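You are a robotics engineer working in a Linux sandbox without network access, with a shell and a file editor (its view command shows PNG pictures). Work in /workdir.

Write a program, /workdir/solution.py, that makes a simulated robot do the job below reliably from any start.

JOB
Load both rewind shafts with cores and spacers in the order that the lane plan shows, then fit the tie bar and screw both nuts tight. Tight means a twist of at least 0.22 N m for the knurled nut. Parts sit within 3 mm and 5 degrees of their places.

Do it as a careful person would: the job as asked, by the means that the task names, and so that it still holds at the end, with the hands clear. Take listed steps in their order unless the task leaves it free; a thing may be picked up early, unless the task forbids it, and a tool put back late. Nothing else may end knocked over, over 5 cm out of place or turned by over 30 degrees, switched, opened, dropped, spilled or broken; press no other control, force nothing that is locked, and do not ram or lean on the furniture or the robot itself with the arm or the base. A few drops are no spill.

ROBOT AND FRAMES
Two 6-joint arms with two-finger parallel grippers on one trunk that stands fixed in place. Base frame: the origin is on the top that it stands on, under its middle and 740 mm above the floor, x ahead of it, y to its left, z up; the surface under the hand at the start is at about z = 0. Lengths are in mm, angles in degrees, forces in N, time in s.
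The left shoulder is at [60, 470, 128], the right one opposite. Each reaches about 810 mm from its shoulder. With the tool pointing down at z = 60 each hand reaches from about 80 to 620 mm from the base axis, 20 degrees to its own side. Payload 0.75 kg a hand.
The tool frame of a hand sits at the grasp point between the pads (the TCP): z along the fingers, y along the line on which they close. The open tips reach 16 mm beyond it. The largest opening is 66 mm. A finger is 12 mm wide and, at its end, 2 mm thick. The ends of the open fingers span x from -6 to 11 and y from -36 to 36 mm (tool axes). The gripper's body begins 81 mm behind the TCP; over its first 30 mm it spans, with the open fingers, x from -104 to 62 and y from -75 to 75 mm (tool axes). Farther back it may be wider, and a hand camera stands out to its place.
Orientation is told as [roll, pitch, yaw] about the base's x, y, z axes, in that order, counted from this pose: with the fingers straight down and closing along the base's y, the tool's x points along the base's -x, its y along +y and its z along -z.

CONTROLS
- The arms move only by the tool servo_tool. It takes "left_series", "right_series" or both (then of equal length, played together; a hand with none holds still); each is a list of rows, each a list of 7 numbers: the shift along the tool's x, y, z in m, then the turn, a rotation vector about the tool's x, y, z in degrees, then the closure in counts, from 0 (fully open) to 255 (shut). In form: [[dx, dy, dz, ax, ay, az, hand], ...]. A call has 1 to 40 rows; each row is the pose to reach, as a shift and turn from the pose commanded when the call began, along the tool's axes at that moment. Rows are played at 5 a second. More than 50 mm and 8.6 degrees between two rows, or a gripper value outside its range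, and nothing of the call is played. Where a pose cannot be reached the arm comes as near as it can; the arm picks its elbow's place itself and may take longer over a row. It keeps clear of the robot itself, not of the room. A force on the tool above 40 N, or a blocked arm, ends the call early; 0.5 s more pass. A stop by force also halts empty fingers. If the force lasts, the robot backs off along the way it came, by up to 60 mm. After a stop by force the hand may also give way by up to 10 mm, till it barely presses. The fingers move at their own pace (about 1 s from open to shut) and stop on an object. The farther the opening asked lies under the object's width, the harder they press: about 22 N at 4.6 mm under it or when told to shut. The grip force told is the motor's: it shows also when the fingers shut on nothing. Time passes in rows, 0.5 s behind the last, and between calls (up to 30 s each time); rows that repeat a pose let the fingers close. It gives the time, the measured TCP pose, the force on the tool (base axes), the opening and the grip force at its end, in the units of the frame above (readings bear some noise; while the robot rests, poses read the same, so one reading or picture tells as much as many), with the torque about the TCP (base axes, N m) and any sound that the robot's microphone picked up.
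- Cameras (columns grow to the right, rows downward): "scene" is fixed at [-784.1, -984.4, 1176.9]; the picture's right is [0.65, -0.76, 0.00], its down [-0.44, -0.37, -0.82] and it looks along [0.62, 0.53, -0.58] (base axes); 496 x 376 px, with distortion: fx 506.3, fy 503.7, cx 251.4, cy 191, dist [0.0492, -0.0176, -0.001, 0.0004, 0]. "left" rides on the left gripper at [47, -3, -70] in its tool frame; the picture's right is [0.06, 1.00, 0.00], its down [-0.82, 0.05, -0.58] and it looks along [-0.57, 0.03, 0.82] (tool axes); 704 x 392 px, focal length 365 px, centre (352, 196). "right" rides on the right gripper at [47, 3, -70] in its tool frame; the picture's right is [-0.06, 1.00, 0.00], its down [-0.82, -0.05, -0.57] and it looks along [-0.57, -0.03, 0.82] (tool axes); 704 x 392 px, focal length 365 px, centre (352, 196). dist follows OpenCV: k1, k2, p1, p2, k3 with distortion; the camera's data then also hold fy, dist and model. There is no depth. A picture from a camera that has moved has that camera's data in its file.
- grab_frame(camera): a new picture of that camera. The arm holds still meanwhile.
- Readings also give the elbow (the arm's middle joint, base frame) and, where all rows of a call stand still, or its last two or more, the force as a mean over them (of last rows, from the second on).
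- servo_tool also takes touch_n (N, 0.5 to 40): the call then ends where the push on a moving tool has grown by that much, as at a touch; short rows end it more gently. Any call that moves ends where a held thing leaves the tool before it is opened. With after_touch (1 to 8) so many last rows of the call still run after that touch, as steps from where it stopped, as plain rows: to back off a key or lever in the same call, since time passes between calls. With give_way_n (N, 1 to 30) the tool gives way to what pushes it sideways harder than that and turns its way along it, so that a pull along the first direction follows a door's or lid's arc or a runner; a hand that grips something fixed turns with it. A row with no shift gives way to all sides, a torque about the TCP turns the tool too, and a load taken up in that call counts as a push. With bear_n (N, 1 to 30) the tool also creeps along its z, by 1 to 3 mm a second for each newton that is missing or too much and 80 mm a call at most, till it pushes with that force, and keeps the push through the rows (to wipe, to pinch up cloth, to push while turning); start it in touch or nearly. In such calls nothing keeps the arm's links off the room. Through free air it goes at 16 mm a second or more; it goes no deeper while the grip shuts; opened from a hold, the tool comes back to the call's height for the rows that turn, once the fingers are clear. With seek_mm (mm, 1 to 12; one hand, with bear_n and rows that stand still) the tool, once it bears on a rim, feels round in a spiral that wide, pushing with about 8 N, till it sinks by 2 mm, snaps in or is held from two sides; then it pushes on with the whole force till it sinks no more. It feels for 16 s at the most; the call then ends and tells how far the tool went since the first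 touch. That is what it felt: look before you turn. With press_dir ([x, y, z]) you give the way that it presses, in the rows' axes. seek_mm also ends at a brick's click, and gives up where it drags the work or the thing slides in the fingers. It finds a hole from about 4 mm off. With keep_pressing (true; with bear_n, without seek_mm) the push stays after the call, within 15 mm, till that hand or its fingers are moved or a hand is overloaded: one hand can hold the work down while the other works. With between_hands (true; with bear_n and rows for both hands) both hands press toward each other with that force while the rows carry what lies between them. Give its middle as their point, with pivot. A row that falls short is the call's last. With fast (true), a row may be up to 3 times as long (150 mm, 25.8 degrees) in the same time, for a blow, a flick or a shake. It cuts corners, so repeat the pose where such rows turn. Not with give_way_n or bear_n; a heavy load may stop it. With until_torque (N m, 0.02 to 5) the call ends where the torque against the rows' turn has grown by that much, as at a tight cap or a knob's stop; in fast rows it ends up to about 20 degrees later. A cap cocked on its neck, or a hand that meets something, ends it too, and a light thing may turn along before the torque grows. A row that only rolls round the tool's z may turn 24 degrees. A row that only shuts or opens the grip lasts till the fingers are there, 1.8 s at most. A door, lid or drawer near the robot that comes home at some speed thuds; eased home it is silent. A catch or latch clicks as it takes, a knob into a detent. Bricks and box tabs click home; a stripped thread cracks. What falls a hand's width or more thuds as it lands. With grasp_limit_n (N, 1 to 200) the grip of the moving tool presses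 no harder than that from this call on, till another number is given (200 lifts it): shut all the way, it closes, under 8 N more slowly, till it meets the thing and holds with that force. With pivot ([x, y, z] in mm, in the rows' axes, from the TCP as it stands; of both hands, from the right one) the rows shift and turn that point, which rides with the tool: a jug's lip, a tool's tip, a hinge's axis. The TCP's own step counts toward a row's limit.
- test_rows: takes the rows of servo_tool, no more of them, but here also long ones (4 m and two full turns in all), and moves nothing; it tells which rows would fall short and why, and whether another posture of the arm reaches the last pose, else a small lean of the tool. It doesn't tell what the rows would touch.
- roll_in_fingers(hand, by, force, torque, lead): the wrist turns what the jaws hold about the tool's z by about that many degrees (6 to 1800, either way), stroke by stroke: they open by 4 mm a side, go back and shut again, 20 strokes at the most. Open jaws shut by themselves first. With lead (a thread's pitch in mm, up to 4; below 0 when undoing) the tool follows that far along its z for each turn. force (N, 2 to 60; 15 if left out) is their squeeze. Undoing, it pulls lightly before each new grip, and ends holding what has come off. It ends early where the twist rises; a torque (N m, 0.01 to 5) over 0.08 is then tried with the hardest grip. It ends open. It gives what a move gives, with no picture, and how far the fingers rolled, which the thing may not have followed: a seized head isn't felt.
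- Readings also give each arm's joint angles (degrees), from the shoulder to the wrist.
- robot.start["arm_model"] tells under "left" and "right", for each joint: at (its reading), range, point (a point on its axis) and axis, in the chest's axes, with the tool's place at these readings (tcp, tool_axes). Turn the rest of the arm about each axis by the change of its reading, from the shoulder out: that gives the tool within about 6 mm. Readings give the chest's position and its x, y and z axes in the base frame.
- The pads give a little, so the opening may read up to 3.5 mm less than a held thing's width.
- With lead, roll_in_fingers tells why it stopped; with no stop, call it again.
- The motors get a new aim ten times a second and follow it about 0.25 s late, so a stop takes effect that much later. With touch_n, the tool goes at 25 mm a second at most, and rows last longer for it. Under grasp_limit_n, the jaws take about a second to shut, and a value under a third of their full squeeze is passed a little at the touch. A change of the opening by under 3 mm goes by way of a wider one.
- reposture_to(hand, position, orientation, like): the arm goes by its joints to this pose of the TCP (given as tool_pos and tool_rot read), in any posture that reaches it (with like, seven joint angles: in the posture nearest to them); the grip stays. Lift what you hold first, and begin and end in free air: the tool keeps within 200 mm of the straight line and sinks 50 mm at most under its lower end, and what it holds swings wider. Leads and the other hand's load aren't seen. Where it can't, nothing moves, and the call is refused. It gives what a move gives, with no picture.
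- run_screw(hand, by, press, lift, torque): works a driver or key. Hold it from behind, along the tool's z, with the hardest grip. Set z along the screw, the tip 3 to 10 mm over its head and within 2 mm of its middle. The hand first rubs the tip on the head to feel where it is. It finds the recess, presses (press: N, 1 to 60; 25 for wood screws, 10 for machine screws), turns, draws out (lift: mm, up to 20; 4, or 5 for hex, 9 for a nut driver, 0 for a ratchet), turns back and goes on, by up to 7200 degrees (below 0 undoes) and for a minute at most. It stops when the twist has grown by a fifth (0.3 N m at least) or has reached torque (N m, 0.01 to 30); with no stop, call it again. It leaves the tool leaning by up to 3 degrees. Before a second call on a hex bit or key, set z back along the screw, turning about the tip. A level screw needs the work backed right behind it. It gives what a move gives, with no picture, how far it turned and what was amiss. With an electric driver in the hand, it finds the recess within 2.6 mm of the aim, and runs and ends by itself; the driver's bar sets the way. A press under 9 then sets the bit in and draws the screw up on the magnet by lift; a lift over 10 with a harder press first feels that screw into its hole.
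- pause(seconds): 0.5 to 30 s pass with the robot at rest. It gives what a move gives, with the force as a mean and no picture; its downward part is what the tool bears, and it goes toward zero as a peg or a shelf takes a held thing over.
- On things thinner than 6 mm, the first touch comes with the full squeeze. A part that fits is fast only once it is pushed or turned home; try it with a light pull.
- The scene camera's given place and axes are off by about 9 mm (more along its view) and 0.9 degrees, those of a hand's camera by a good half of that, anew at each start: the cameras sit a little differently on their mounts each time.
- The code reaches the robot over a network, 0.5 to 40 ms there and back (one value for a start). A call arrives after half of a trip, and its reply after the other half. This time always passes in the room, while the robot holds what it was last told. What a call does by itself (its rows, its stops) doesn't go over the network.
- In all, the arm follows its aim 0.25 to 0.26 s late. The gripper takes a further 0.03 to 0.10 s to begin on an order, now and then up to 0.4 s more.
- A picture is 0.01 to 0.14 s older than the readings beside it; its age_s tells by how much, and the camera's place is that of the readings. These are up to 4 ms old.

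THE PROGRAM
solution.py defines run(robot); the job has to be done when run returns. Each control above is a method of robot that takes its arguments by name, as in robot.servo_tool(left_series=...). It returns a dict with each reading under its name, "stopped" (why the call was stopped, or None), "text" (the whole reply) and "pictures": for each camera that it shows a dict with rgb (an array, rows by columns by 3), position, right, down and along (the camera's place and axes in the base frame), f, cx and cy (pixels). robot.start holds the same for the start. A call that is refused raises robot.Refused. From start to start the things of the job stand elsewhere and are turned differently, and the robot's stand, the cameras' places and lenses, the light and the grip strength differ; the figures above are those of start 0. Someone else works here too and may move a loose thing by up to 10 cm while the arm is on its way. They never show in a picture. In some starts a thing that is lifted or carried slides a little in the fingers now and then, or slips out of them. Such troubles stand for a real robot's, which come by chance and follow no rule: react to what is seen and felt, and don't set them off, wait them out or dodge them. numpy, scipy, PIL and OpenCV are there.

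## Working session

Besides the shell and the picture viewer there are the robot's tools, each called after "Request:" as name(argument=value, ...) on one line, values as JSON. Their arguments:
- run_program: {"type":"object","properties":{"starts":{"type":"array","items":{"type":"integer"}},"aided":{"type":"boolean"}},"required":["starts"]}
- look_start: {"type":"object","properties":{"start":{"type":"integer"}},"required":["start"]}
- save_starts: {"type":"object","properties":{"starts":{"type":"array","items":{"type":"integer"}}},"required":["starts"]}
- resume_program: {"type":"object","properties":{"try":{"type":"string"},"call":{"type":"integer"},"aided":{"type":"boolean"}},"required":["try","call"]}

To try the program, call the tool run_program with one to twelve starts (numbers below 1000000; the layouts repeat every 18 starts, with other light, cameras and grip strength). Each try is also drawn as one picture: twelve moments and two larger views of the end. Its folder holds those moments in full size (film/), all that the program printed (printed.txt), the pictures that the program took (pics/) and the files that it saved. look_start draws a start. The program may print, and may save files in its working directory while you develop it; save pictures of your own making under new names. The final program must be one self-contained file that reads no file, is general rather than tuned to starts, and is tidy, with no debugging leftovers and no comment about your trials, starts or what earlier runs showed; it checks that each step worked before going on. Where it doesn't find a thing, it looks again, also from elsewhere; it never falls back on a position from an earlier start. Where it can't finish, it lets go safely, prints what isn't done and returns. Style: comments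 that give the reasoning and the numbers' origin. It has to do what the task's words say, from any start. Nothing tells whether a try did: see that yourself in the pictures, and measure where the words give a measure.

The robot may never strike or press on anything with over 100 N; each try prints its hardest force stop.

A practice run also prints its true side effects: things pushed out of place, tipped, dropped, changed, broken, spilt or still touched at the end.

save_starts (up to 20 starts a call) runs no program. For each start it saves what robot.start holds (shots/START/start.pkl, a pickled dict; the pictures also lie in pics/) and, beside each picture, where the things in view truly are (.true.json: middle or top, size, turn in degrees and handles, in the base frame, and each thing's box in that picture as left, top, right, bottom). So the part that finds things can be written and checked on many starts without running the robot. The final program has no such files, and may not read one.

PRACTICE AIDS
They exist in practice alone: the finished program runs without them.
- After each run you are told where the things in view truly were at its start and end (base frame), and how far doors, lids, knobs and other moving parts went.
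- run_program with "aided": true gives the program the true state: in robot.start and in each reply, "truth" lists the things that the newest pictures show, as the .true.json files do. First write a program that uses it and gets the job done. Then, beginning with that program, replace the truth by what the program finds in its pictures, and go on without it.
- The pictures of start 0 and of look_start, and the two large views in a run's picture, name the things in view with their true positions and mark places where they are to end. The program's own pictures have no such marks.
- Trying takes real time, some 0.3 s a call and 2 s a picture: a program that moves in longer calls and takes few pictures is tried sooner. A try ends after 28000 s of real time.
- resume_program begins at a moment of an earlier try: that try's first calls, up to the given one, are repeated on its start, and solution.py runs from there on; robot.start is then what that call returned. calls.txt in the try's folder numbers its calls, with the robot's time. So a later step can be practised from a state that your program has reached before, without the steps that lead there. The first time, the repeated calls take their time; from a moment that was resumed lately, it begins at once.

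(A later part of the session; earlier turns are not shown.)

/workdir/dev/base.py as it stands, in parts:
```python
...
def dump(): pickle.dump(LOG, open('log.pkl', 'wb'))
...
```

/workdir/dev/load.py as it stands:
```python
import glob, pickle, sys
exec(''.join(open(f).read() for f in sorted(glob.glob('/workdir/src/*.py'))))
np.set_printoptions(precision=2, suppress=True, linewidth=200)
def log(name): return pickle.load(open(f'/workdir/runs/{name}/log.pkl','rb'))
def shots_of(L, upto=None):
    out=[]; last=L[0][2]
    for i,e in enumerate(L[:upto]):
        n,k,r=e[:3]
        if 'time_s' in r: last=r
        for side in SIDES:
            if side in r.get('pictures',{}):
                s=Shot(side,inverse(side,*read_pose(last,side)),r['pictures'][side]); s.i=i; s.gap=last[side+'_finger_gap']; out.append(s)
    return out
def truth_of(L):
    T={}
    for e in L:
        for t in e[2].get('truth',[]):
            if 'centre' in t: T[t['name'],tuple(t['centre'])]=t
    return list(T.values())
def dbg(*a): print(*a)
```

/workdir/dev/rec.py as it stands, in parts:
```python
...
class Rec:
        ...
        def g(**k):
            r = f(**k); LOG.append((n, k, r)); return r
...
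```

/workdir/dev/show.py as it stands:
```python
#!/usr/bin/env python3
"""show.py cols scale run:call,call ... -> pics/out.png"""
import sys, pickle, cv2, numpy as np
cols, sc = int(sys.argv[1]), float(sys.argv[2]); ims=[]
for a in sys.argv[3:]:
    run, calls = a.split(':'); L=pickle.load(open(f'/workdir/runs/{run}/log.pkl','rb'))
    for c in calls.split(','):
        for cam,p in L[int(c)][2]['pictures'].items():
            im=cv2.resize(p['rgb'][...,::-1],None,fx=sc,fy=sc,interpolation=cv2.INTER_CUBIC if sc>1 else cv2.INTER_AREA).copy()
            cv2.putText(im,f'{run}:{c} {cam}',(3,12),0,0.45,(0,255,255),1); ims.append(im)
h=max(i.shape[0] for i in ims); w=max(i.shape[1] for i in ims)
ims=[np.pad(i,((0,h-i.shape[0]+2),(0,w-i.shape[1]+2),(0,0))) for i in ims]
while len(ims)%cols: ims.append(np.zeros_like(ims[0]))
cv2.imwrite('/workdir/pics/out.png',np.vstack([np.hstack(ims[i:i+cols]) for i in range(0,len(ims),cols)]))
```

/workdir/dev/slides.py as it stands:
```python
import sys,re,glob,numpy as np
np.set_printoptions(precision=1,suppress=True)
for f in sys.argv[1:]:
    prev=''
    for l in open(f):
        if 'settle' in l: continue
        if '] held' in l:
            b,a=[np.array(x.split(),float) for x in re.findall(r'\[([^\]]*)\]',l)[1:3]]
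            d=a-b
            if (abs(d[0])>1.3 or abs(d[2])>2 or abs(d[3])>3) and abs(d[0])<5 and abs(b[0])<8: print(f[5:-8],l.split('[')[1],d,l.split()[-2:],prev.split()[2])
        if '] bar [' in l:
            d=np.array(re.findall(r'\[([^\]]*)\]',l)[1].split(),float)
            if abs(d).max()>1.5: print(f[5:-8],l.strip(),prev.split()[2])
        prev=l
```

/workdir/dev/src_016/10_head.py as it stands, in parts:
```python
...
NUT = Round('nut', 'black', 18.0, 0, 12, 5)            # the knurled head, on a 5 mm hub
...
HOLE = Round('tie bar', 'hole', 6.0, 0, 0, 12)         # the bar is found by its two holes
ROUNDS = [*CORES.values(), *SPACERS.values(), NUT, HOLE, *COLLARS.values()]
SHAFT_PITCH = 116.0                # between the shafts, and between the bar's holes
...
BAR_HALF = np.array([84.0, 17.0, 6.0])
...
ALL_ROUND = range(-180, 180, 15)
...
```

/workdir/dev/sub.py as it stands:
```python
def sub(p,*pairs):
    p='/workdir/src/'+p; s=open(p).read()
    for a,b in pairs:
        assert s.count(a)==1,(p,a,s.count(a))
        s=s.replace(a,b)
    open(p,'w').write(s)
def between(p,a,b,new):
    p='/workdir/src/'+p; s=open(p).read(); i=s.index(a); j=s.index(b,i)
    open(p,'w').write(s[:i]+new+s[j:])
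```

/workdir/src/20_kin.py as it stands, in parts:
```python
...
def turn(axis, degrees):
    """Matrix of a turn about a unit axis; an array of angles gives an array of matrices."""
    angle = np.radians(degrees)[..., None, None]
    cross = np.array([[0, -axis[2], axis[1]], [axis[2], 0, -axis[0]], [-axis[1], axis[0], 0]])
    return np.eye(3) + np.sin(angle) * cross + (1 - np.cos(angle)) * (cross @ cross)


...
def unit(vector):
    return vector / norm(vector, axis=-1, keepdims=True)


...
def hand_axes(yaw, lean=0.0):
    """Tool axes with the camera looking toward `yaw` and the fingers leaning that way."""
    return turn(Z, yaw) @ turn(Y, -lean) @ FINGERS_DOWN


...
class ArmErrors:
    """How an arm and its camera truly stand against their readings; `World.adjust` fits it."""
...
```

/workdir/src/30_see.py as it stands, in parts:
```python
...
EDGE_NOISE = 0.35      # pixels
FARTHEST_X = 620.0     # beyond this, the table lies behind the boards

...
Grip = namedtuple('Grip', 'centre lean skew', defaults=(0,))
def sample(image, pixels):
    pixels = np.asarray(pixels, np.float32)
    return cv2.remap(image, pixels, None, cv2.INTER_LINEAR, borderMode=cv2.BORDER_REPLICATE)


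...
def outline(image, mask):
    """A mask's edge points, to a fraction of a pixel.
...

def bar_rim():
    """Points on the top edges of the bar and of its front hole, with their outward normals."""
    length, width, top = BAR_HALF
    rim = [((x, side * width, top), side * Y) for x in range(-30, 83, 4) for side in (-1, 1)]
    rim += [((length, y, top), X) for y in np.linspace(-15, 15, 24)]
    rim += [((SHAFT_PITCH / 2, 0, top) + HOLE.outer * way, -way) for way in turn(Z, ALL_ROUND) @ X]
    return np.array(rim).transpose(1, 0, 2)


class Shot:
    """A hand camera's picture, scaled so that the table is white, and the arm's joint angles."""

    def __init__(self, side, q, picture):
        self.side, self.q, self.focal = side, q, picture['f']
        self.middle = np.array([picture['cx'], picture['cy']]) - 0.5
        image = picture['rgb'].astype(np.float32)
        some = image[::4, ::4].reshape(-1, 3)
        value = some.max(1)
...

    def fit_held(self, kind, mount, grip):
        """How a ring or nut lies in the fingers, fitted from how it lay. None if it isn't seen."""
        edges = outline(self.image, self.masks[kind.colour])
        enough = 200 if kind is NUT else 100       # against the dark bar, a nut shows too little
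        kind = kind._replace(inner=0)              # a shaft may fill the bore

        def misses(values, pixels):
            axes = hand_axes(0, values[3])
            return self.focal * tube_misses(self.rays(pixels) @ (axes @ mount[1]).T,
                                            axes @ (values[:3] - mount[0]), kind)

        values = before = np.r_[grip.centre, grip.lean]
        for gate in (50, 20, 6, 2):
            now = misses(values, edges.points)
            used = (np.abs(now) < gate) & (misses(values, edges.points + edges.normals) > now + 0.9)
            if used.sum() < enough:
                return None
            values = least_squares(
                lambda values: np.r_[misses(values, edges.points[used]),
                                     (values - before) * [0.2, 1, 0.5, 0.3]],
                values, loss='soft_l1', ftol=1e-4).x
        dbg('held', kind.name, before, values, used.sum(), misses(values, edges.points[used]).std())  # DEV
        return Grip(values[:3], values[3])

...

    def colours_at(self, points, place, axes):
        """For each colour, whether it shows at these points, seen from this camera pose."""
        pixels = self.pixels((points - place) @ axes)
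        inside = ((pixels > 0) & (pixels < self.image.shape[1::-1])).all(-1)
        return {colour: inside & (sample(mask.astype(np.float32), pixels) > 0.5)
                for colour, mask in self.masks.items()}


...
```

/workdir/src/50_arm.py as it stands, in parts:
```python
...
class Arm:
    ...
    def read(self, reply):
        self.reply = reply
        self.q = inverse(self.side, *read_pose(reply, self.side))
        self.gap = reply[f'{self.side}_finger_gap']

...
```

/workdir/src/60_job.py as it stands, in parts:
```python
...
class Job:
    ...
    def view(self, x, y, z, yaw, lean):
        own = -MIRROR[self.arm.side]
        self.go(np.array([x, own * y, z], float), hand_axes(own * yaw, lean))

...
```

Request:
run_program(starts=[2,3,12,15,16,17], aided=true)

```text
start 2: the program ran to its end; ended at 139 s after 78 calls; force stops 0; side effects: none; picture: runs/018_start2/film.png
truly, at the start (base frame, mm): narrow core middle [90.0, -85.0, 8.0], turned -42.0 degrees; narrow spacer middle [249.0, -170.0, 8.0], turned -165.0 degrees; medium spacer middle [285.0, -388.0, 11.0], turned 67.0 degrees; medium core middle [59.0, 139.0, 11.0], turned 17.0 degrees; narrow core middle [246.0, -33.0, 8.0], turned -164.0 degrees; narrow spacer middle [360.0, -239.0, 8.0], turned -64.0 degrees; wide spacer middle [466.0, -214.0, 15.0], turned 58.0 degrees; wide core middle [231.0, 58.0, 15.0], turned -149.0 degrees; medium core middle [420.0, -391.0, 11.0], turned -73.0 degrees; medium spacer middle [457.0, 324.0, 11.0], turned 112.0 degrees; tie bar middle [492.0, 96.0, 6.0], turned 104.0 degrees; knurled nut middle [301.0, 191.0, 9.0], turned -117.0 degrees; knurled nut middle [531.0, -78.0, 9.0], turned 65.0 degrees; leaflet middle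 [663.0, 230.0, 133.0], turned -90.0 degrees
truly, at the end (base frame, mm): narrow core middle [90.0, -85.0, 8.0], turned -42.0 degrees; narrow spacer middle [249.0, -170.0, 8.0], turned -165.0 degrees; medium spacer middle [285.0, -388.0, 11.0], turned 67.0 degrees; medium core middle [59.0, 139.0, 11.0], turned 17.0 degrees; narrow core middle [364.0, 38.0, 28.0], turned -137.0 degrees; narrow spacer middle [360.0, -239.0, 8.0], turned -64.0 degrees; wide spacer middle [466.0, -214.0, 15.0], turned 58.0 degrees; wide core middle [231.0, 58.0, 15.0], turned -149.0 degrees; medium core middle [420.0, -391.0, 11.0], turned -73.0 degrees; tie bar middle [492.0, 96.0, 6.0], turned 104.0 degrees; knurled nut middle [301.0, 191.0, 9.0], turned -117.0 degrees; knurled nut middle [531.0, -78.0, 9.0], turned 65.0 degrees
Stopped: the core 15 mm sticks on its shaft. Not done: core 15 mm on shaft A, spacer 15 mm on shaft B, spacer 22 mm on shaft A, core 22 mm on shaft B, core 15 mm on shaft A, spacer 15 mm on shaft B, spacer 30 mm on shaft A, core 30 mm on shaft B, core 22 mm on shaft A, spacer 22 mm on shaft B, tie bar, nut A, nut B, last check of nut A.

start 3: the program ran to its end; ended at 1007 s after 564 calls; force stops 0; side effects: none; picture: runs/018_start3/film.png
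truly, at the start (base frame, mm): narrow core middle [207.0, 48.0, 8.0], turned 141.0 degrees; narrow spacer middle [357.0, -357.0, 8.0], turned -98.0 degrees; medium spacer middle [156.0, -71.0, 11.0], turned 137.0 degrees; medium core middle [85.0, 324.0, 11.0], turned -151.0 degrees; narrow core middle [391.0, 160.0, 8.0], turned 30.0 degrees; narrow spacer middle [508.0, -308.0, 8.0], turned 97.0 degrees; wide spacer middle [408.0, -205.0, 15.0], turned 37.0 degrees; wide core middle [372.0, 274.0, 15.0], turned 59.0 degrees; medium core middle [450.0, -10.0, 11.0], turned -87.0 degrees; medium spacer middle [459.0, 313.0, 11.0], turned 128.0 degrees; tie bar middle [263.0, -250.0, 6.0], turned 161.0 degrees; knurled nut middle [299.0, 286.0, 9.0], turned -128.0 degrees; knurled nut middle [464.0, 58.0, 9.0], turned -105.0 degrees; leaflet middle [632.0, 210.0, 133.0], turned -90.0 degrees
truly, at the end (base frame, mm): narrow core middle [364.0, 38.0, 27.0], turned 156.0 degrees; narrow spacer middle [364.0, -78.0, 27.0], turned -63.0 degrees; medium spacer middle [364.0, 37.0, 46.0], turned 156.0 degrees; medium core middle [364.0, -78.0, 46.0], turned 90.0 degrees; narrow core middle [364.0, 38.0, 64.0], turned 15.0 degrees; narrow spacer middle [364.0, -78.0, 64.0], turned 97.0 degrees; wide spacer middle [364.0, 38.0, 87.0], turned 68.0 degrees; wide core middle [364.0, -78.0, 87.0], turned 14.0 degrees; medium core middle [364.0, 38.0, 112.0], turned -12.0 degrees; medium spacer middle [363.0, -78.0, 112.0], turned 82.0 degrees; tie bar middle [363.0, -19.0, 129.0], turned -90.0 degrees; knurled nut middle [364.0, 38.0, 144.0], turned 163.0 degrees; knurled nut middle [364.0, -78.0, 144.0], turned 149.0 degrees

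start 12: the program ran to its end; ended at 485 s after 276 calls; force stops 0; side effects: none; picture: runs/018_start12/film.png
truly, at the start (base frame, mm): narrow core middle [184.0, -11.0, 8.0], turned 62.0 degrees; narrow spacer middle [213.0, -479.0, 8.0], turned -95.0 degrees; medium spacer middle [124.0, -310.0, 11.0], turned -75.0 degrees; medium core middle [454.0, 272.0, 11.0], turned 171.0 degrees; narrow core middle [378.0, 117.0, 8.0], turned -69.0 degrees; narrow spacer middle [442.0, -301.0, 8.0], turned -161.0 degrees; wide spacer middle [477.0, -149.0, 15.0], turned -109.0 degrees; wide core middle [318.0, 290.0, 15.0], turned 58.0 degrees; medium core middle [268.0, -255.0, 11.0], turned 177.0 degrees; medium spacer middle [495.0, 26.0, 11.0], turned 76.0 degrees; tie bar middle [129.0, -171.0, 6.0], turned -122.0 degrees; knurled nut middle [285.0, 21.0, 9.0], turned 17.0 degrees; knurled nut middle [475.0, -384.0, 9.0], turned 136.0 degrees; leaflet middle [667.0, 76.0, 133.0], turned -90.0 degrees
truly, at the end (base frame, mm): narrow core middle [364.0, -62.0, 27.0], turned 27.0 degrees; narrow spacer middle [364.0, -178.0, 65.0], turned -50.0 degrees; medium spacer middle [364.0, -62.0, 46.0], turned -90.0 degrees; medium core middle [370.0, -65.0, 122.0], turned 136.0 degrees; narrow core middle [364.0, -62.0, 64.0], turned -78.0 degrees; narrow spacer middle [364.0, -178.0, 28.0], turned -162.0 degrees; wide spacer middle [364.0, -62.0, 87.0], turned -108.0 degrees; wide core middle [364.0, -178.0, 87.0], turned -17.0 degrees; medium core middle [364.0, -178.0, 46.0], turned -137.0 degrees; medium spacer middle [495.0, 26.0, 11.0], turned 76.0 degrees; tie bar middle [129.0, -171.0, 6.0], turned -122.0 degrees; knurled nut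 middle [285.0, 21.0, 9.0], turned 17.0 degrees; knurled nut middle [475.0, -384.0, 9.0], turned 136.0 degrees
Stopped: the core 22 mm sticks on its shaft. Not done: core 22 mm on shaft A, spacer 22 mm on shaft B, tie bar, nut A, nut B, last check of nut A.

start 15: the program ran to its end; ended at 972 s after 550 calls; force stops 0; side effects: none; picture: runs/018_start15/film.png
truly, at the start (base frame, mm): narrow core middle [154.0, 125.0, 8.0], turned 28.0 degrees; narrow spacer middle [153.0, -223.0, 8.0], turned 131.0 degrees; medium spacer middle [447.0, -435.0, 11.0], turned 179.0 degrees; medium core middle [274.0, 106.0, 11.0], turned -21.0 degrees; narrow core middle [309.0, 284.0, 8.0], turned -30.0 degrees; narrow spacer middle [276.0, -484.0, 8.0], turned -47.0 degrees; wide spacer middle [423.0, -314.0, 15.0], turned -34.0 degrees; wide core middle [424.0, -151.0, 15.0], turned 156.0 degrees; medium spacer middle [137.0, 249.0, 11.0], turned -164.0 degrees; tie bar middle [159.0, -68.0, 6.0], turned -57.0 degrees; knurled nut middle [239.0, 226.0, 9.0], turned -165.0 degrees; knurled nut middle [309.0, -322.0, 9.0], turned -67.0 degrees; lane plan middle [613.0, -297.0, 133.0], turned -90.0 degrees; leaflet middle [576.0, 250.0, 133.0], turned -84.0 degrees
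truly, at the end (base frame, mm): narrow core middle [314.0, -12.0, 27.0], turned 29.0 degrees; narrow spacer middle [314.0, -128.0, 27.0], turned 115.0 degrees; medium spacer middle [314.0, -128.0, 112.0], turned -71.0 degrees; medium core middle [314.0, -12.0, 112.0], turned -51.0 degrees; narrow core middle [314.0, -12.0, 64.0], turned -75.0 degrees; narrow spacer middle [314.0, -128.0, 64.0], turned 14.0 degrees; wide spacer middle [314.0, -12.0, 86.0], turned -19.0 degrees; wide core middle [314.0, -128.0, 86.0], turned -99.0 degrees; medium core middle [314.0, -128.0, 46.0], turned 107.0 degrees; medium spacer middle [314.0, -12.0, 46.0], turned -165.0 degrees; tie bar middle [313.0, -70.0, 129.0], turned -90.0 degrees; knurled nut middle [314.0, -128.0, 144.0], turned 74.0 degrees; knurled nut middle [314.0, -12.0, 144.0], turned -115.0 degrees

start 16: the program ran to its end; ended at 924 s after 506 calls; force stops 0; side effects: none; picture: runs/018_start16/film.png
truly, at the start (base frame, mm): narrow core middle [343.0, 239.0, 8.0], turned -55.0 degrees; narrow spacer middle [321.0, -242.0, 8.0], turned -87.0 degrees; medium spacer middle [387.0, -333.0, 11.0], turned 174.0 degrees; medium core middle [261.0, 153.0, 11.0], turned 2.0 degrees; narrow core middle [513.0, 147.0, 8.0], turned 30.0 degrees; narrow spacer middle [380.0, -414.0, 8.0], turned 41.0 degrees; wide spacer middle [155.0, -343.0, 15.0], turned 69.0 degrees; wide core middle [208.0, 14.0, 15.0], turned 126.0 degrees; medium core middle [488.0, -80.0, 11.0], turned 86.0 degrees; medium spacer middle [418.0, 105.0, 11.0], turned 75.0 degrees; tie bar middle [160.0, -128.0, 6.0], turned -103.0 degrees; knurled nut middle [522.0, 48.0, 9.0], turned -95.0 degrees; knurled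 nut middle [303.0, -387.0, 9.0], turned 167.0 degrees; lane plan middle [618.0, -347.0, 133.0], turned -91.0 degrees; leaflet middle [669.0, 187.0, 133.0], turned -91.0 degrees
truly, at the end (base frame, mm): narrow core middle [364.0, -12.0, 64.0], turned -71.0 degrees; narrow spacer middle [364.0, -128.0, 27.0], turned -152.0 degrees; medium spacer middle [364.0, -12.0, 46.0], turned -168.0 degrees; medium core middle [364.0, -12.0, 112.0], turned 3.0 degrees; narrow core middle [364.0, -12.0, 27.0], turned 2.0 degrees; narrow spacer middle [364.0, -128.0, 64.0], turned 71.0 degrees; wide spacer middle [364.0, -12.0, 86.0], turned -48.0 degrees; wide core middle [364.0, -128.0, 86.0], turned 95.0 degrees; medium core middle [364.0, -128.0, 46.0], turned 100.0 degrees; medium spacer middle [364.0, -128.0, 112.0], turned 61.0 degrees; tie bar middle [364.0, -69.0, 129.0], turned -89.0 degrees; knurled nut middle [364.0, -128.0, 144.0], turned 156.0 degrees; knurled nut middle [364.0, -12.0, 143.0], turned 126.0 degrees; lane plan middle [618.0, -347.0, 133.0], turned -91.0 degrees

start 17: the program ran to its end; ended at 883 s after 487 calls; force stops 0; side effects: none; picture: runs/018_start17/film.png
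truly, at the start (base frame, mm): narrow core middle [122.0, 119.0, 8.0], turned 107.0 degrees; narrow spacer middle [359.0, -330.0, 8.0], turned -55.0 degrees; medium spacer middle [94.0, -76.0, 11.0], turned -57.0 degrees; medium core middle [291.0, 372.0, 11.0], turned 74.0 degrees; narrow core middle [424.0, -11.0, 8.0], turned 62.0 degrees; narrow spacer middle [190.0, -182.0, 8.0], turned 167.0 degrees; wide spacer middle [328.0, -150.0, 15.0], turned -156.0 degrees; wide core middle [218.0, 254.0, 15.0], turned -5.0 degrees; medium core middle [436.0, -114.0, 11.0], turned -78.0 degrees; medium spacer middle [344.0, 201.0, 11.0], turned -146.0 degrees; tie bar middle [204.0, 81.0, 6.0], turned 86.0 degrees; knurled nut middle [144.0, 229.0, 9.0], turned -27.0 degrees; knurled nut middle [406.0, -234.0, 9.0], turned 50.0 degrees; leaflet middle [578.0, 280.0, 133.0], turned -82.0 degrees; lane plan middle [611.0, -214.0, 133.0], turned -91.0 degrees
truly, at the end (base frame, mm): narrow spacer middle [314.0, -28.0, 64.0], turned -17.0 degrees; medium spacer middle [314.0, -28.0, 112.0], turned -87.0 degrees; medium core middle [314.0, 88.0, 112.0], turned 29.0 degrees; narrow spacer middle [314.0, -28.0, 27.0], turned 164.0 degrees; wide spacer middle [314.0, 88.0, 86.0], turned -141.0 degrees; wide core middle [314.0, -28.0, 86.0], turned -20.0 degrees; medium spacer middle [314.0, 88.0, 46.0], turned -165.0 degrees; tie bar middle [313.0, 29.0, 129.0], turned 90.0 degrees; knurled nut middle [314.0, 88.0, 144.0], turned -83.0 degrees; knurled nut middle [314.0, -28.0, 144.0], turned -74.0 degrees; leaflet middle [578.0, 280.0, 133.0], turned -82.0 degrees
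```

```bash
cd /workdir && grep -v settle runs/018_start2/out.txt | tail -n +12 | head -14| cut -c1-170; grep -v settle runs/018_start12/out.txt | tail -28 | head -18 | cut -c1-170; grep -h -E "TIGHT" -A1 runs/018_*/out.txt | grep -v -E "^--|STEP|real" | cut -c1-250; grep -E "TIPPED|NO LINE|AGAIN|SLIP" runs/018_*/out.txt | cut -c1-170; python3 dev/slides.py runs/018_*/out.txt; grep -h SEATED runs/01[78]_*/out.txt | awk '{print substr($4,1,8)}' | sort | uniq -c
```

```text
[53 91s] STEP core 15 mm on shaft A
[53 91s] plan core 15 mm 5.12 [246.94 -34.12] left -90 0 -60
[63 112s] gripped 44.8 6.4 [ 3.78 -0.56 13.34]
[65 116s] held core 15 mm [ 3.78 -0.   13.34  0.04] [ 3.95  0.1  12.07 -0.08] 349 0.21
[69 121s] held core 15 mm [ 3.95  0.1  12.07 -0.08] [ 3.97  0.08 12.06 -0.22] 410 0.28
[70 124s] lowered 107.0 [-0.05 -0.56  6.83] 44.8 [([364.0, 38.0, 120.0], 0)]
[71 124s] held core 15 mm [ 3.97  0.08 12.06 -0.22] [ 3.94  0.06 12.07 -0.18] 367 0.27
[71 124s] tipped 0.04
[72 126s] lowered 101.0 [ 0.27 -0.85  4.91] 44.8 [([364.0, 38.0, 112.0], 1)]
[73 126s] held core 15 mm [ 3.94  0.06 12.07 -0.18] [ 3.93  0.07 12.08  0.08] 310 0.24
[73 126s] tipped 0.31
[74 129s] lowered 53.5 [ 0.43 -0.27  2.01] 44.8 [([364.0, 38.0, 62.0], 1)]
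[77 134s] SEATED ......#################.........................................................................................................
[77 134s] Traceback (most recent call last):
[230 400s] held core 30 mm [ 3.19 -0.04 12.24 -0.55] [ 3.17 -0.06 12.25 -0.47] 407 0.3
[231 403s] lowered 107.0 [0.39 0.39 0.94] 46.2 [([364.0, -178.0, 122.0], 0)]
[232 403s] held core 30 mm [ 3.17 -0.06 12.25 -0.47] [ 3.17 -0.06 12.24 -0.8 ] 350 0.28
[232 403s] tipped -0.33
[233 405s] lowered 73.5 [0.43 0.62 1.42] 46.2 [([364.0, -178.0, 89.0], 1)]
[236 410s] SEATED .#####################################......................................
[236 410s] STEP core 22 mm on shaft A
[236 410s] plan core 22 mm 2.2 [ 271.49 -252.96] right 0 0 45
[240 417s] NOT THERE [('core 22 mm', array([457.83, 274.5 ])), ('core 30 mm', array([205.74, -26.21]))]
[251 438s] plan core 22 mm 9.86 [456.06 274.74] left -15 24 -60
[259 456s] gripped 45.9 6.4 [ 2.07 -2.2  11.06]
[261 460s] held core 22 mm [ 2.07 -0.   11.06 23.88] [11.14 -5.82 -1.54 45.09] 119 0.91
[265 466s] held core 22 mm [11.14 -5.82 -1.54 45.09] [13.53 -4.34 -1.14 40.17] 101 0.47
[268 471s] lowered 107.0 [ 0.61 -3.72  9.29] 44.9 [([374.0, -72.0, 133.0], 5)]
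[269 471s] tipped 0.0
[270 473s] lowered 101.0 [ 1.07 -4.45  7.6 ] 44.5 []
[271 473s] tipped 0.0
[272 475s] lowered 103.5 [ 0.47 -2.04  1.25] 42.2 []
[414 724s] TIGHT [0.   0.   0.13 0.14 0.14 0.16 0.2  0.2  0.21 0.18 0.17 0.13 0.13 0.16 0.21 0.2  0.16 0.22 0.2  0.2  0.25 0.27 0.25 0.25 0.28 0.3  0.31 0.29 0.29 0.3  0.33 0.33 0.35 0.32 0.35 0.39 0.4  0.44] 87.76 -0.5
[532 943s] TIGHT [0.   0.   0.18 0.21 0.17 0.18 0.19 0.2  0.21 0.23 0.25 0.26 0.22 0.23 0.24 0.26 0.26 0.26 0.32 0.31 0.29 0.32 0.28 0.35 0.35 0.32 0.36 0.38 0.35 0.39 0.41] 70.78 0.0
[547 963s] TIGHT [0.   0.   0.29 0.35 0.35 0.37 0.34 0.38 0.38 0.4  0.42] 20.05 0.0
[373 676s] TIGHT [0.   0.   0.2  0.23 0.21 0.19 0.21 0.2  0.32 0.26 0.32 0.32 0.36 0.39 0.35 0.45 0.47] 36.32 0.0
[481 881s] TIGHT [0.   0.   0.17 0.17 0.2  0.2  0.23 0.22 0.23 0.24 0.23 0.27 0.29 0.28 0.28 0.29 0.31 0.36 0.28 0.19 0.26 0.33 0.35 0.33 0.35 0.39 0.41 0.39] 63.36 -0.8
[503 915s] TIGHT [0.   0.   0.27 0.38 0.33 0.32 0.44 0.42] 13.24 0.0
[373 679s] TIGHT [0.   0.   0.19 0.2  0.22 0.23 0.16 0.19 0.14 0.25 0.25 0.23 0.28 0.22 0.26 0.25 0.23 0.22 0.26 0.24 0.22 0.34 0.29 0.31 0.3  0.35 0.39 0.42] 63.72 -0.7
[468 849s] TIGHT [0.   0.   0.08 0.14 0.14 0.16 0.2  0.19 0.21 0.19 0.23 0.17 0.22 0.23 0.23 0.21 0.21 0.26 0.24 0.28 0.28 0.28 0.27 0.26 0.31 0.3  0.34 0.35 0.32 0.33 0.36 0.4  0.39 0.39 0.3  0.14 0.24 0.41 0.46] 90.94 -0.9
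[485 876s] TIGHT [0.   0.   0.34 0.3  0.35 0.33 0.37 0.39 0.39 0.42] 19.06 0.0
[438 778s] TIGHT [0.   0.   0.17 0.17 0.17 0.21 0.21 0.22 0.2  0.24 0.23 0.27 0.27 0.3  0.32 0.34 0.38 0.35 0.35 0.18 0.26 0.2  0.31 0.36 0.37 0.43 0.43] 61.35 -1.0
[549 976s] TIGHT [0.   0.   0.17 0.18 0.17 0.19 0.25 0.22 0.25 0.25 0.24 0.3  0.28 0.29 0.32 0.31 0.32 0.32 0.35 0.4  0.37 0.37 0.23 0.34 0.38 0.42 0.42] 60.68 0.0
[562 1000s] TIGHT [0.   0.   0.32 0.34 0.4  0.39 0.45] 11.26 0.0
runs/018_start15/out.txt:[120 207s] TIPPED -10.49
runs/018_start15/out.txt:[122 210s] NO LINE UP [ 61.65  57.22  11.35  -2.22 123.14 -11.64]
runs/018_start15/out.txt:[455 801s] NUT AGAIN
runs/018_start16/out.txt:[124 221s] TIPPED -6.11
runs/018_start16/out.txt:[490 898s] SLIPPED nut 0.0 [362.53   0.12 159.16]
018_start12 149 262s] held core 15 mm  [ 0.1 -0.1 -0.1  4.3] ['252', '0.37'] lowered
018_start15 110 195s] held spacer 22 mm  [-2.2  0.3  3.1 -9.6] ['216', '1.13'] gripped
018_start15 114 200s] held spacer 22 mm  [ 2.7 -0.4 -4.1  8.7] ['257', '0.44'] held
018_start15 120 207s] held spacer 22 mm  [ -3.3   0.3   4.8 -10.5] ['246', '1.17'] lowered
018_start15 145 254s] held spacer 22 mm  [ 0.8  0.1  8.4 -2.1] ['347', '0.3'] gripped
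018_start15 295 524s] held spacer 22 mm  [-2.5 -0.4  4.  -9.8] ['185', '1.1'] held
018_start15 299 528s] held spacer 22 mm  [ 2.2  0.1 -3.2  7.1] ['233', '0.68'] held
018_start16 120 215s] held core 22 mm  [ 0.4 -0.2 -2.9 -0.5] ['396', '0.29'] gripped
018_start16 124 221s] held core 22 mm  [ 0.4 -0.  -0.1 -6.1] ['364', '0.24'] lowered
018_start16 186 330s] held spacer 30 mm  [-1.2 -0.2  0.9 -4.9] ['443', '1.02'] gripped
018_start16 191 338s] held spacer 30 mm  [ 0.9  0.  -1.5 -3.3] ['455', '0.35'] lowered
018_start17 65 117s] held core 15 mm  [-0.   0.2  3.6 -3.4] ['344', '0.29'] gripped
018_start17 300 540s] held nut  [  0.4   0.2   1.6 -18.9] ['239', '0.87'] gripped
     21 ########
     37 .#######
     25 ..######
      9 ...#####
      6 ....####
      4 .....###
      1 ......##
      2 ........
```

```bash
cd /workdir && python3 dev/show.py 2 0.9 018_start12:261,265 018_start15:110,120,145 018_start16:186 018_start17:300 018_start2:77
```

```text
(no output)
```

View /workdir/pics/out.png

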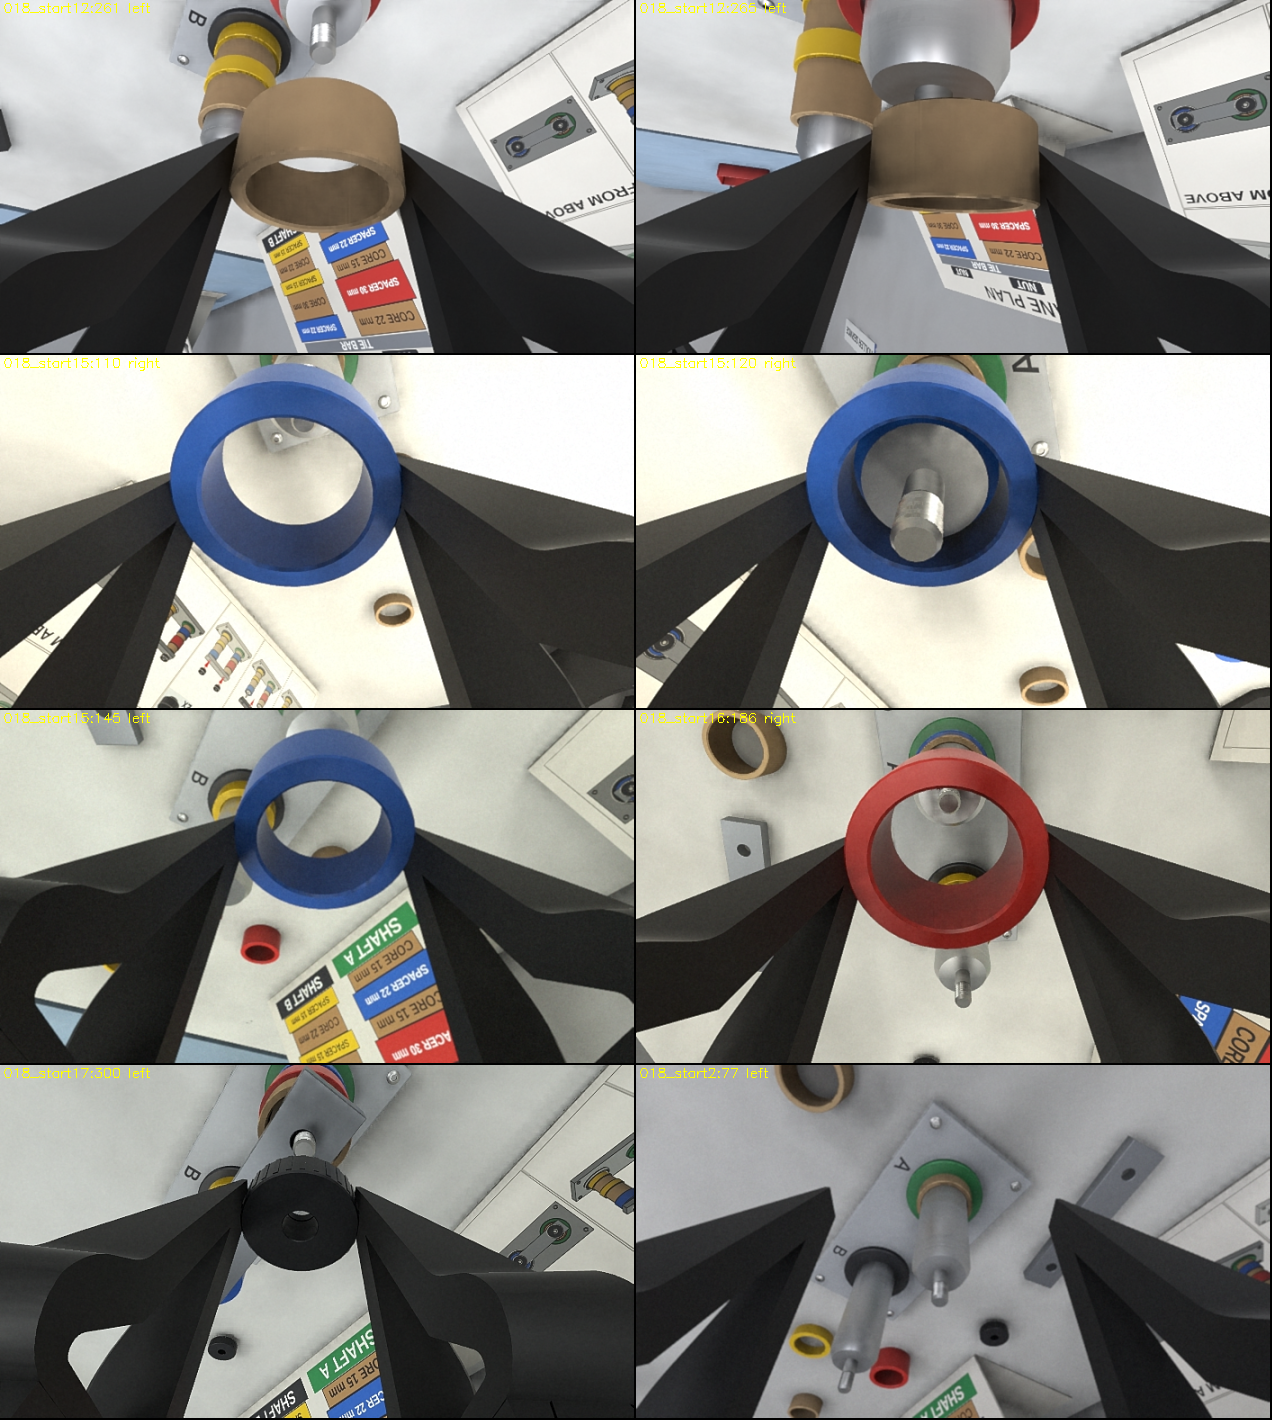

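```bash
cd /workdir && cat > dev/mkset.py <<'EOF'
exec(open('/workdir/dev/load.py').read())
import re,os
out=[]
for d in sorted(sum((glob.glob(f'/workdir/runs/{a}_*') for a in sys.argv[2:]),[])):
    name=os.path.basename(d); L=log(name)
    Ss=sorted((pickle.load(open(f,'rb')) for f in glob.glob(d+'/state*.pkl')),key=lambda S:S['call'])
    if not Ss: continue
    prev=''
    for b in open(d+'/out.txt'):
        if 'settle' in b: continue
        if 'gripped' in b: first=None
        if '] held' in b:
            i=int(b[1:].split()[0]); kind=[n for n,k in enumerate(ROUNDS) if k.name in b][0]
            before,after=[np.array(x.split(),float) for x in re.findall(r'\[([^\]]*)\]',b)[1:3]]
            new=first is None
            if new: first=before
            side,p=list(L[i][2]['pictures'].items())[0]
            S=next((S for S in Ss if S['call']>i),Ss[-1]); m,v=S['err'][side]
            out.append(dict(name=name,i=i,kind=kind,first=first,new=new,before=before,after=after,pic={k:p[k] for k in ('rgb','f','cx','cy')},mount=ArmErrors(side,*m,v).mount,prev=prev.strip()[-30:] if 'lowered' in prev else ''))
        prev=b
pickle.dump(out,open(sys.argv[1],'wb')); print(len(out))
EOF
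python3 dev/mkset.py /tmp/held.pkl 016 017 018; nproc; cat > /tmp/v.py <<'EOF'
exec(open('/workdir/dev/load.py').read())
D=pickle.load(open('/tmp/held.pkl','rb'))
for name,i,x,ys in (('018_start15',110,318,range(6,60,4)),('018_start16',186,345,range(30,66,3)),('018_start12',261,350,range(236,262,2)),('018_start17',300,333,range(92,125,3))):
    d=[d for d in D if d['name']==name and d['i']==i][0]; s=Shot('left',None,d['pic']); hsv=cv2.cvtColor(s.image,cv2.COLOR_RGB2HSV)
    print(name); print(hsv[list(ys),x].T)
EOF
python3 /tmp/v.py
```

```text
633
2
018_start15
[[ 76.83 226.02 223.87 223.17 224.57 224.91 221.99 220.07 220.03 220.06 220.79 220.18 222.16 221.05]
 [  0.01   0.34   0.38   0.4    0.39   0.41   0.67   0.71   0.72   0.67   0.69   0.71   0.68   0.66]
 [  0.57   0.73   0.75   0.75   0.76   0.74   0.63   0.61   0.59   0.61   0.59   0.58   0.61   0.61]]
018_start16
[[ 31.56  29.26  33.35  27.23   4.36   2.04   1.87   2.6    0.8  359.95   0.71   0.88]
 [  0.38   0.34   0.41   0.04   0.26   0.37   0.34   0.38   0.7    0.51   0.53   0.54]
 [  0.56   0.55   0.26   0.57   0.77   0.87   0.88   0.91   0.81   0.88   0.89   0.87]]
018_start12
[[31.92 31.   31.91 31.9  31.07 31.06 30.17 31.02 31.31 32.48 32.68 31.4  33.17]
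 [ 0.36  0.37  0.36  0.36  0.35  0.35  0.35  0.38  0.33  0.35  0.33  0.17  0.04]
 [ 0.42  0.42  0.42  0.43  0.42  0.42  0.41  0.41  0.58  0.59  0.7   0.79  1.02]]
018_start17
[[218.83 208.18 174.07 230.97 235.44 219.83 160.58 233.69 235.19 225.24 247.88]
 [  0.02   0.01   0.01   0.04   0.02   0.05   0.06   0.02   0.04   0.1    0.11]
 [  0.69   0.69   0.69   0.24   0.31   0.31   0.29   0.3    0.29   0.27   0.15]]
```

```bash
cd /workdir && cp -r src dev/src_018 && python3 - <<'EOF'
exec(open('dev/sub.py').read())
between('30_see.py','def bar_rim','class Shot','''def rim_of(kind, camera):
    """Points on a part's outline as seen from a place in its own frame, and their normals."""
    if kind is HOLE:                               # the bar's top face and its front hole
        length, width, top = BAR_HALF
        rim = [((x, side * width, top), side * Y) for x in range(-30, 83, 4) for side in (-1, 1)]
        rim += [((length, y, top), X) for y in np.linspace(-15, 15, 24)]
        rim += [((SHAFT_PITCH / 2, 0, top) + HOLE.outer * way, -way)
                for way in turn(Z, ALL_ROUND) @ X]
        return np.array(rim).transpose(1, 0, 2)
    ways = turn(Z, np.r_[-60:61:2, 104:257:2]) @ X             # the fingers hide the rest
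    on_top = np.where(ways @ camera < kind.outer, 1, -1)
    return ways * kind.outer + np.outer(on_top * kind.height / 2, Z), ways


''')
between('30_see.py','    def fit_held','    def colours_at','''    def fit_part(self, kind, centre, axes):
        """How far a part lies off a pose in the camera's frame: (x, y, z, pitch, yaw), or None.

        Anything may lie behind it, so this goes by contrast: first a search for the pose with
        most of it across the outline, then a fit to the edges near that outline.
        """
        rim, normals = rim_of(kind, -centre @ axes)

        def drawn(values, rim=rim):
            turned = axes @ turn(Y, values[..., 3]) @ turn(Z, values[..., 4])
            place = centre + values[..., :3] @ axes.T
            return self.pixels(place[..., None, :] + rim @ turned.swapaxes(-1, -2))

        def contrast(pixels, step):
            return norm(sample(self.image, pixels + step * across)
                        - sample(self.image, pixels - step * across), axis=-1)

        along = drawn(np.zeros(5), rim + np.cross(Z, normals) / 10) - drawn(np.zeros(5))
        across = unit(along[:, ::-1] * [-1, 1])
        grid = np.mgrid[-3:3.1, 0:1, -6:12:0.75, -24:25:1.5, 0:1].reshape(5, -1).T
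        scores = contrast(drawn(grid), 2).clip(0, 0.25).mean(1) / 0.25
        values = grid[np.argmax(scores - 0.02 * norm(grid / PLAY, axis=1))]
        for reach in (5, 4, 3, 3, 3, 3):
            steps, pixels = np.linspace(-reach, reach, 21), drawn(values)
            found = contrast(pixels + steps[:, None, None] * across, 1)
            misses = steps @ found ** 6 / (found ** 6 + 1e-18).sum(0)
            trust = (found.max(0) > 0.07) / (1 + (3 * misses / reach) ** 2)
            slopes = ((drawn(values + np.diag(PLAY) / 100) - pixels) * across).sum(-1) * 100 * trust
            values = values + PLAY * np.linalg.solve(slopes @ slopes.T + 2 * np.eye(5),
                                                     slopes @ (misses * trust) - 2 * values / PLAY)
        dbg('fit', kind.name, values, np.mean(trust > 0.6))  # DEV
        return values if np.mean(trust > 0.6) > 0.55 else None

''')
sub('30_see.py',("FARTHEST_X = 620.0 ","PLAY = np.array([1, 0.5, 4, 8, 1])     # a held part slides down and tips, and hardly moves otherwise\nFARTHEST_X = 620.0 "))
EOF
cat > dev/t9.py <<'EOF'
exec(open('/workdir/dev/load.py').read())
import time
def dbg(*a): 
    global last; last=a
D=pickle.load(open('/tmp/held.pkl','rb')); R=[]; t0=time.time()
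for d in D:
    kind=ROUNDS[d['kind']]; s=Shot('left',None,d['pic']); camera,view=d['mount']
    if d['new']: g=Grip(d['first'][:3],d['first'][3]); bad=False
    axes=hand_axes(0,g.lean).T
    r=s.fit_part(kind,(g.centre-camera)@view,view.T@axes); off=last[2]
    if r is not None: g=Grip(g.centre+axes@off[:3],g.lean+off[3])
    diff=np.r_[g.centre,g.lean]-d['after']
    if not bad: R.append([d['kind'],*diff,last[3],*off[:4],d['new']])
    if not bad and (r is None or abs(diff[0])>1 or abs(diff[2])>1.5 or abs(diff[3])>3) and not (d['name'][:3]=='016' and d['prev'] and abs(off[3])<2): print(d['name'],d['i'],kind.name,'old change',d['after']-d['before'],'new',off[:4],round(last[3],2),d['prev'])
    if kind is NUT and abs(d['after']-d['before']).max()>12: bad=True
R=np.array(R); print((time.time()-t0)/len(D))
for k in range(7):
    r=R[R[:,0]==k]; n=r[r[:,-1]==1]; o=r[r[:,-1]==0]
    print(ROUNDS[k].name,len(r),'diff',np.median(r[:,1:5],0),'share',np.percentile(r[:,5],[0,5,50]),'first off',np.median(n[:,6:10],0),np.percentile(abs(n[:,6:10]-np.median(n[:,6:10],0)),80,0),'later',np.percentile(abs(o[:,6:10]),80,0))
EOF
python3 dev/t9.py
```

```text
016_start12 95 spacer 15 mm old change [-0.16 -0.21 -5.46 11.54] new [ 0.05 -0.01  0.08 -7.46] 0.86  [([364.0, -179.0, 115.0], 8)]
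016_start12 101 spacer 15 mm old change [ 0.23 -0.09 -5.84 14.76] new [ 0.1  -0.02  0.26 -3.35] 0.83  [([363.0, -178.0, 115.0], 7)]
016_start12 107 spacer 15 mm old change [  0.45  -0.28  -0.18 -44.57] new [ 0.03  0.02  0.17 -5.53] 0.81  [([363.0, -179.0, 117.0], 9)]
016_start16 132 core 22 mm old change [-0.27 -0.27 -1.84  3.77] new [-0.34  0.04  0.6  -6.27] 0.95  [([363.0, -129.0, 119.0], 8)]
016_start2 89 core 15 mm old change [ -1.29   0.06   0.01 -17.53] new [ 1.01  0.04  1.44 -7.13] 0.53 8 [([363.0, 40.0, 119.0], 17)]
016_start2 91 core 15 mm old change [ 0.01 -0.05  0.01  0.91] new [ 0.93  0.07  1.64 -6.82] 0.53 8 [([360.0, 44.0, 141.0], 17)]
016_start3 145 spacer 15 mm old change [ 0.2   0.01 -7.34 11.85] new [ 0.06  0.03  1.4  -7.94] 0.56  [([363.0, -79.0, 118.0], 15)]
017_start12 330 nut old change [ 13.81   1.47 -12.83 -27.67] new [ 0.05 -0.04 -0.06 -0.06] 0.72 
017_start12 383 nut old change [ 13.18   1.39 -12.68 -28.03] new [ 0.08 -0.05 -0.17 -0.4 ] 0.78 
017_start12 423 nut old change [ 13.17   1.44 -13.25 -26.83] new [ 0.02 -0.02 -0.08 -0.43] 0.81 
017_start12 534 nut old change [ 11.07   1.26 -10.64 -28.21] new [ 0.02 -0.04 -0.05 -0.06] 0.83 
017_start12 575 nut old change [ 13.03   1.38 -12.71 -28.04] new [ 0.09 -0.03 -0.15 -0.4 ] 0.82 
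017_start12 628 nut old change [ 19.61   7.08 -24.28   4.44] new [ 0.17 -0.   -0.38 -0.98] 0.64 
017_start12 659 nut old change [  0.24   0.62  -0.32 -38.34] new [ 0.12 -0.01 -0.3  -1.  ] 0.82 
017_start12 715 nut old change [ 13.45   1.08 -13.72 -50.64] new [ 0.11 -0.05 -0.17 -0.38] 0.78 
017_start12 748 nut old change [ 13.88   1.15 -14.38 -50.42] new [ 0.04 -0.   -0.12 -0.48] 0.8 
017_start12 775 nut old change [ 13.4    1.58 -13.22 -27.97] new [ 0.11 -0.07 -0.21 -0.59] 0.82 
017_start12 815 nut old change [ 14.78   1.7  -14.47 -27.55] new [ 0.22 -0.1  -0.4  -1.07] 0.83 
017_start12 936 nut old change [ 13.27   2.1  -14.8  -41.37] new [ 0.1  -0.08 -0.22 -0.79] 0.81 
017_start13 396 nut old change [ 0.19  0.   -0.21  0.88] new [-0.14  0.03  0.6   4.19] 0.75 
017_start16 181 spacer 30 mm old change [-1.56 -0.25  0.79 -5.02] new [ 0.18 -0.14  0.48 -0.  ] 0.96 
017_start16 183 spacer 30 mm old change [-0.02 -0.04  0.01 -0.07] new [-0.    0.   -0.02 -0.04] 0.91 
017_start16 185 spacer 30 mm old change [ 0.59  0.08 -1.72 -4.34] new [-0.05  0.01  1.36 -2.93] 0.52 0 [([364.0, -11.0, 123.0], 6)]
017_start2 319 nut old change [ 0.15  0.02 -0.19 -0.05] new [ 2.56  0.17  2.44 21.03] 0.37 
017_start2 424 nut old change [ 16.99   2.04 -16.2  -25.83] new [ 0.18 -0.01 -0.3  -0.66] 0.79 
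017_start2 448 nut old change [  8.81   1.28  -7.51 -29.88] new [ 0.27 -0.01 -0.41 -0.79] 0.8 
017_start3 345 nut old change [ 0.1   0.02 -0.02 -0.62] new [ 2.68  0.04 -0.59 11.47] 0.42 
017_start3 446 nut old change [ 17.41   0.64 -19.47 -46.26] new [ 0.22 -0.03 -0.45 -1.27] 0.74 
017_start3 479 nut old change [ 17.62   0.66 -20.15 -45.9 ] new [ 1.91  0.03  1.8  16.94] 0.46 
017_start3 509 nut old change [ 17.46   0.74 -18.29 -23.6 ] new [ 0.07  0.   -0.11 -0.23] 0.73 
017_start3 549 nut old change [ 0.58  0.05 -0.48 -1.25] new [ 2.04  0.11  1.59 16.98] 0.46 
017_start3 550 nut old change [  5.73   0.25  -5.12 -16.28] new [ 1.98  0.13  1.72 17.13] 0.46 
017_start3 621 nut old change [  6.32   0.34  -5.74 -15.33] new [ 1.93  0.28  2.3  18.79] 0.42 
017_start3 662 nut old change [  7.76   0.39  -7.28 -24.05] new [ 1.79  0.12  2.   17.34] 0.51 
017_start3 701 nut old change [ 0.73  0.04 -0.6  -1.71] new [ 0.06  0.01 -0.07  0.06] 0.77 
017_start3 708 nut old change [  6.26   0.29  -5.99 -21.39] new [-0.03  0.    0.05  0.02] 0.72 
018_start12 261 core 22 mm old change [  9.07  -5.82 -12.6   21.21] new [-0.34 -0.05  0.49 -0.24] 0.81 
018_start12 265 core 22 mm old change [ 2.39  1.48  0.4  -4.92] new [ 0.02  0.22  0.19 21.43] 0.53 
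018_start15 110 spacer 22 mm old change [-2.17  0.3   3.13 -9.61] new [-0.63  0.01  1.09 -0.32] 0.94 
018_start15 120 spacer 22 mm old change [ -3.26   0.32   4.8  -10.49] new [-0.    0.01  0.01  0.04] 0.95 1 [([314.0, -12.0, 120.0], 1)]
018_start15 122 spacer 22 mm old change [-0.18  0.16  0.29 -0.11] new [ 0.02  0.   -0.05 -0.14] 0.95 1 [([313.0, -16.0, 153.0], 1)]
018_start15 126 spacer 22 mm old change [-0.12 -0.02  0.09 -0.06] new [ 0.1  -0.05 -0.01  0.05] 0.97 
018_start15 128 spacer 22 mm old change [ 0.06 -0.16 -0.02  0.06] new [-0.01  0.01 -0.   -0.09] 0.99 
018_start15 295 spacer 22 mm old change [-2.45 -0.36  3.99 -9.78] new [-0.04  0.04  0.08  0.09] 0.92 
018_start16 186 spacer 30 mm old change [-1.22 -0.21  0.94 -4.88] new [-0.11 -0.08  0.28  0.06] 0.93 
018_start16 189 spacer 30 mm old change [-0.02  0.01 -0.02  0.06] new [-0.01  0.01 -0.02 -0.03] 0.86 
018_start16 191 spacer 30 mm old change [ 0.92  0.   -1.53 -3.27] new [-0.16 -0.03  1.1  -2.42] 0.52 0 [([364.0, -11.0, 124.0], 4)]
018_start17 300 nut old change [  0.42   0.25   1.61 -18.86] new [ 0.36  0.16 -0.86  1.88] 0.89 
018_start3 347 nut old change [ 0.15  0.05  0.08 -1.61] new [ 3.13 -0.15 -2.05  8.23] 0.56 
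018_start3 348 nut old change [-0.07 -0.02  0.04  0.24] new [ 0.06 -0.14  0.79  4.23] 0.43 
0.07768019228749931
core 15 mm 112 diff [ 0.01 -0.02  0.03 -0.04] share [0.53 0.76 0.89] first off [-0.42  0.07  0.7  -0.22] [0.28 0.06 0.74 0.39] later [0.05 0.02 0.11 0.47]
core 22 mm 81 diff [-0.02  0.01  0.03  0.2 ] share [0.53 0.81 0.92] first off [-0.28 -0.02  0.49 -0.49] [0.42 0.07 0.72 0.52] later [0.05 0.02 0.08 0.36]
core 30 mm 38 diff [-0.07  0.    0.04  0.32] share [0.61 0.65 0.93] first off [-0.43 -0.01  0.61 -0.38] [0.38 0.1  0.31 0.27] later [0.03 0.02 0.05 0.16]
spacer 15 mm 114 diff [ 0.01 -0.01 -0.01  0.49] share [0.56 0.82 0.93] first off [-0.37 -0.07  0.98 -0.02] [0.29 0.06 0.65 0.33] later [0.03 0.03 0.14 0.56]
spacer 22 mm 103 diff [ 0.15  0.02 -0.15  0.42] share [0.59 0.69 0.94] first off [-0.58  0.05  0.93 -0.27] [0.48 0.07 0.65 0.71] later [0.04 0.02 0.06 0.18]
spacer 30 mm 32 diff [ 0.02  0.03 -0.15  0.98] share [0.52 0.71 0.96] first off [-0.33 -0.06  0.76  0.19] [0.64 0.08 0.43 0.57] later [0.05 0.02 0.08 0.17]
nut 105 diff [-0.22 -0.02  0.45 -0.28] share [0.37 0.46 0.82] first off [ 0.16 -0.04  0.2   0.92] [0.4  0.1  0.41 0.63] later [0.19 0.05 0.41 1.48]
```

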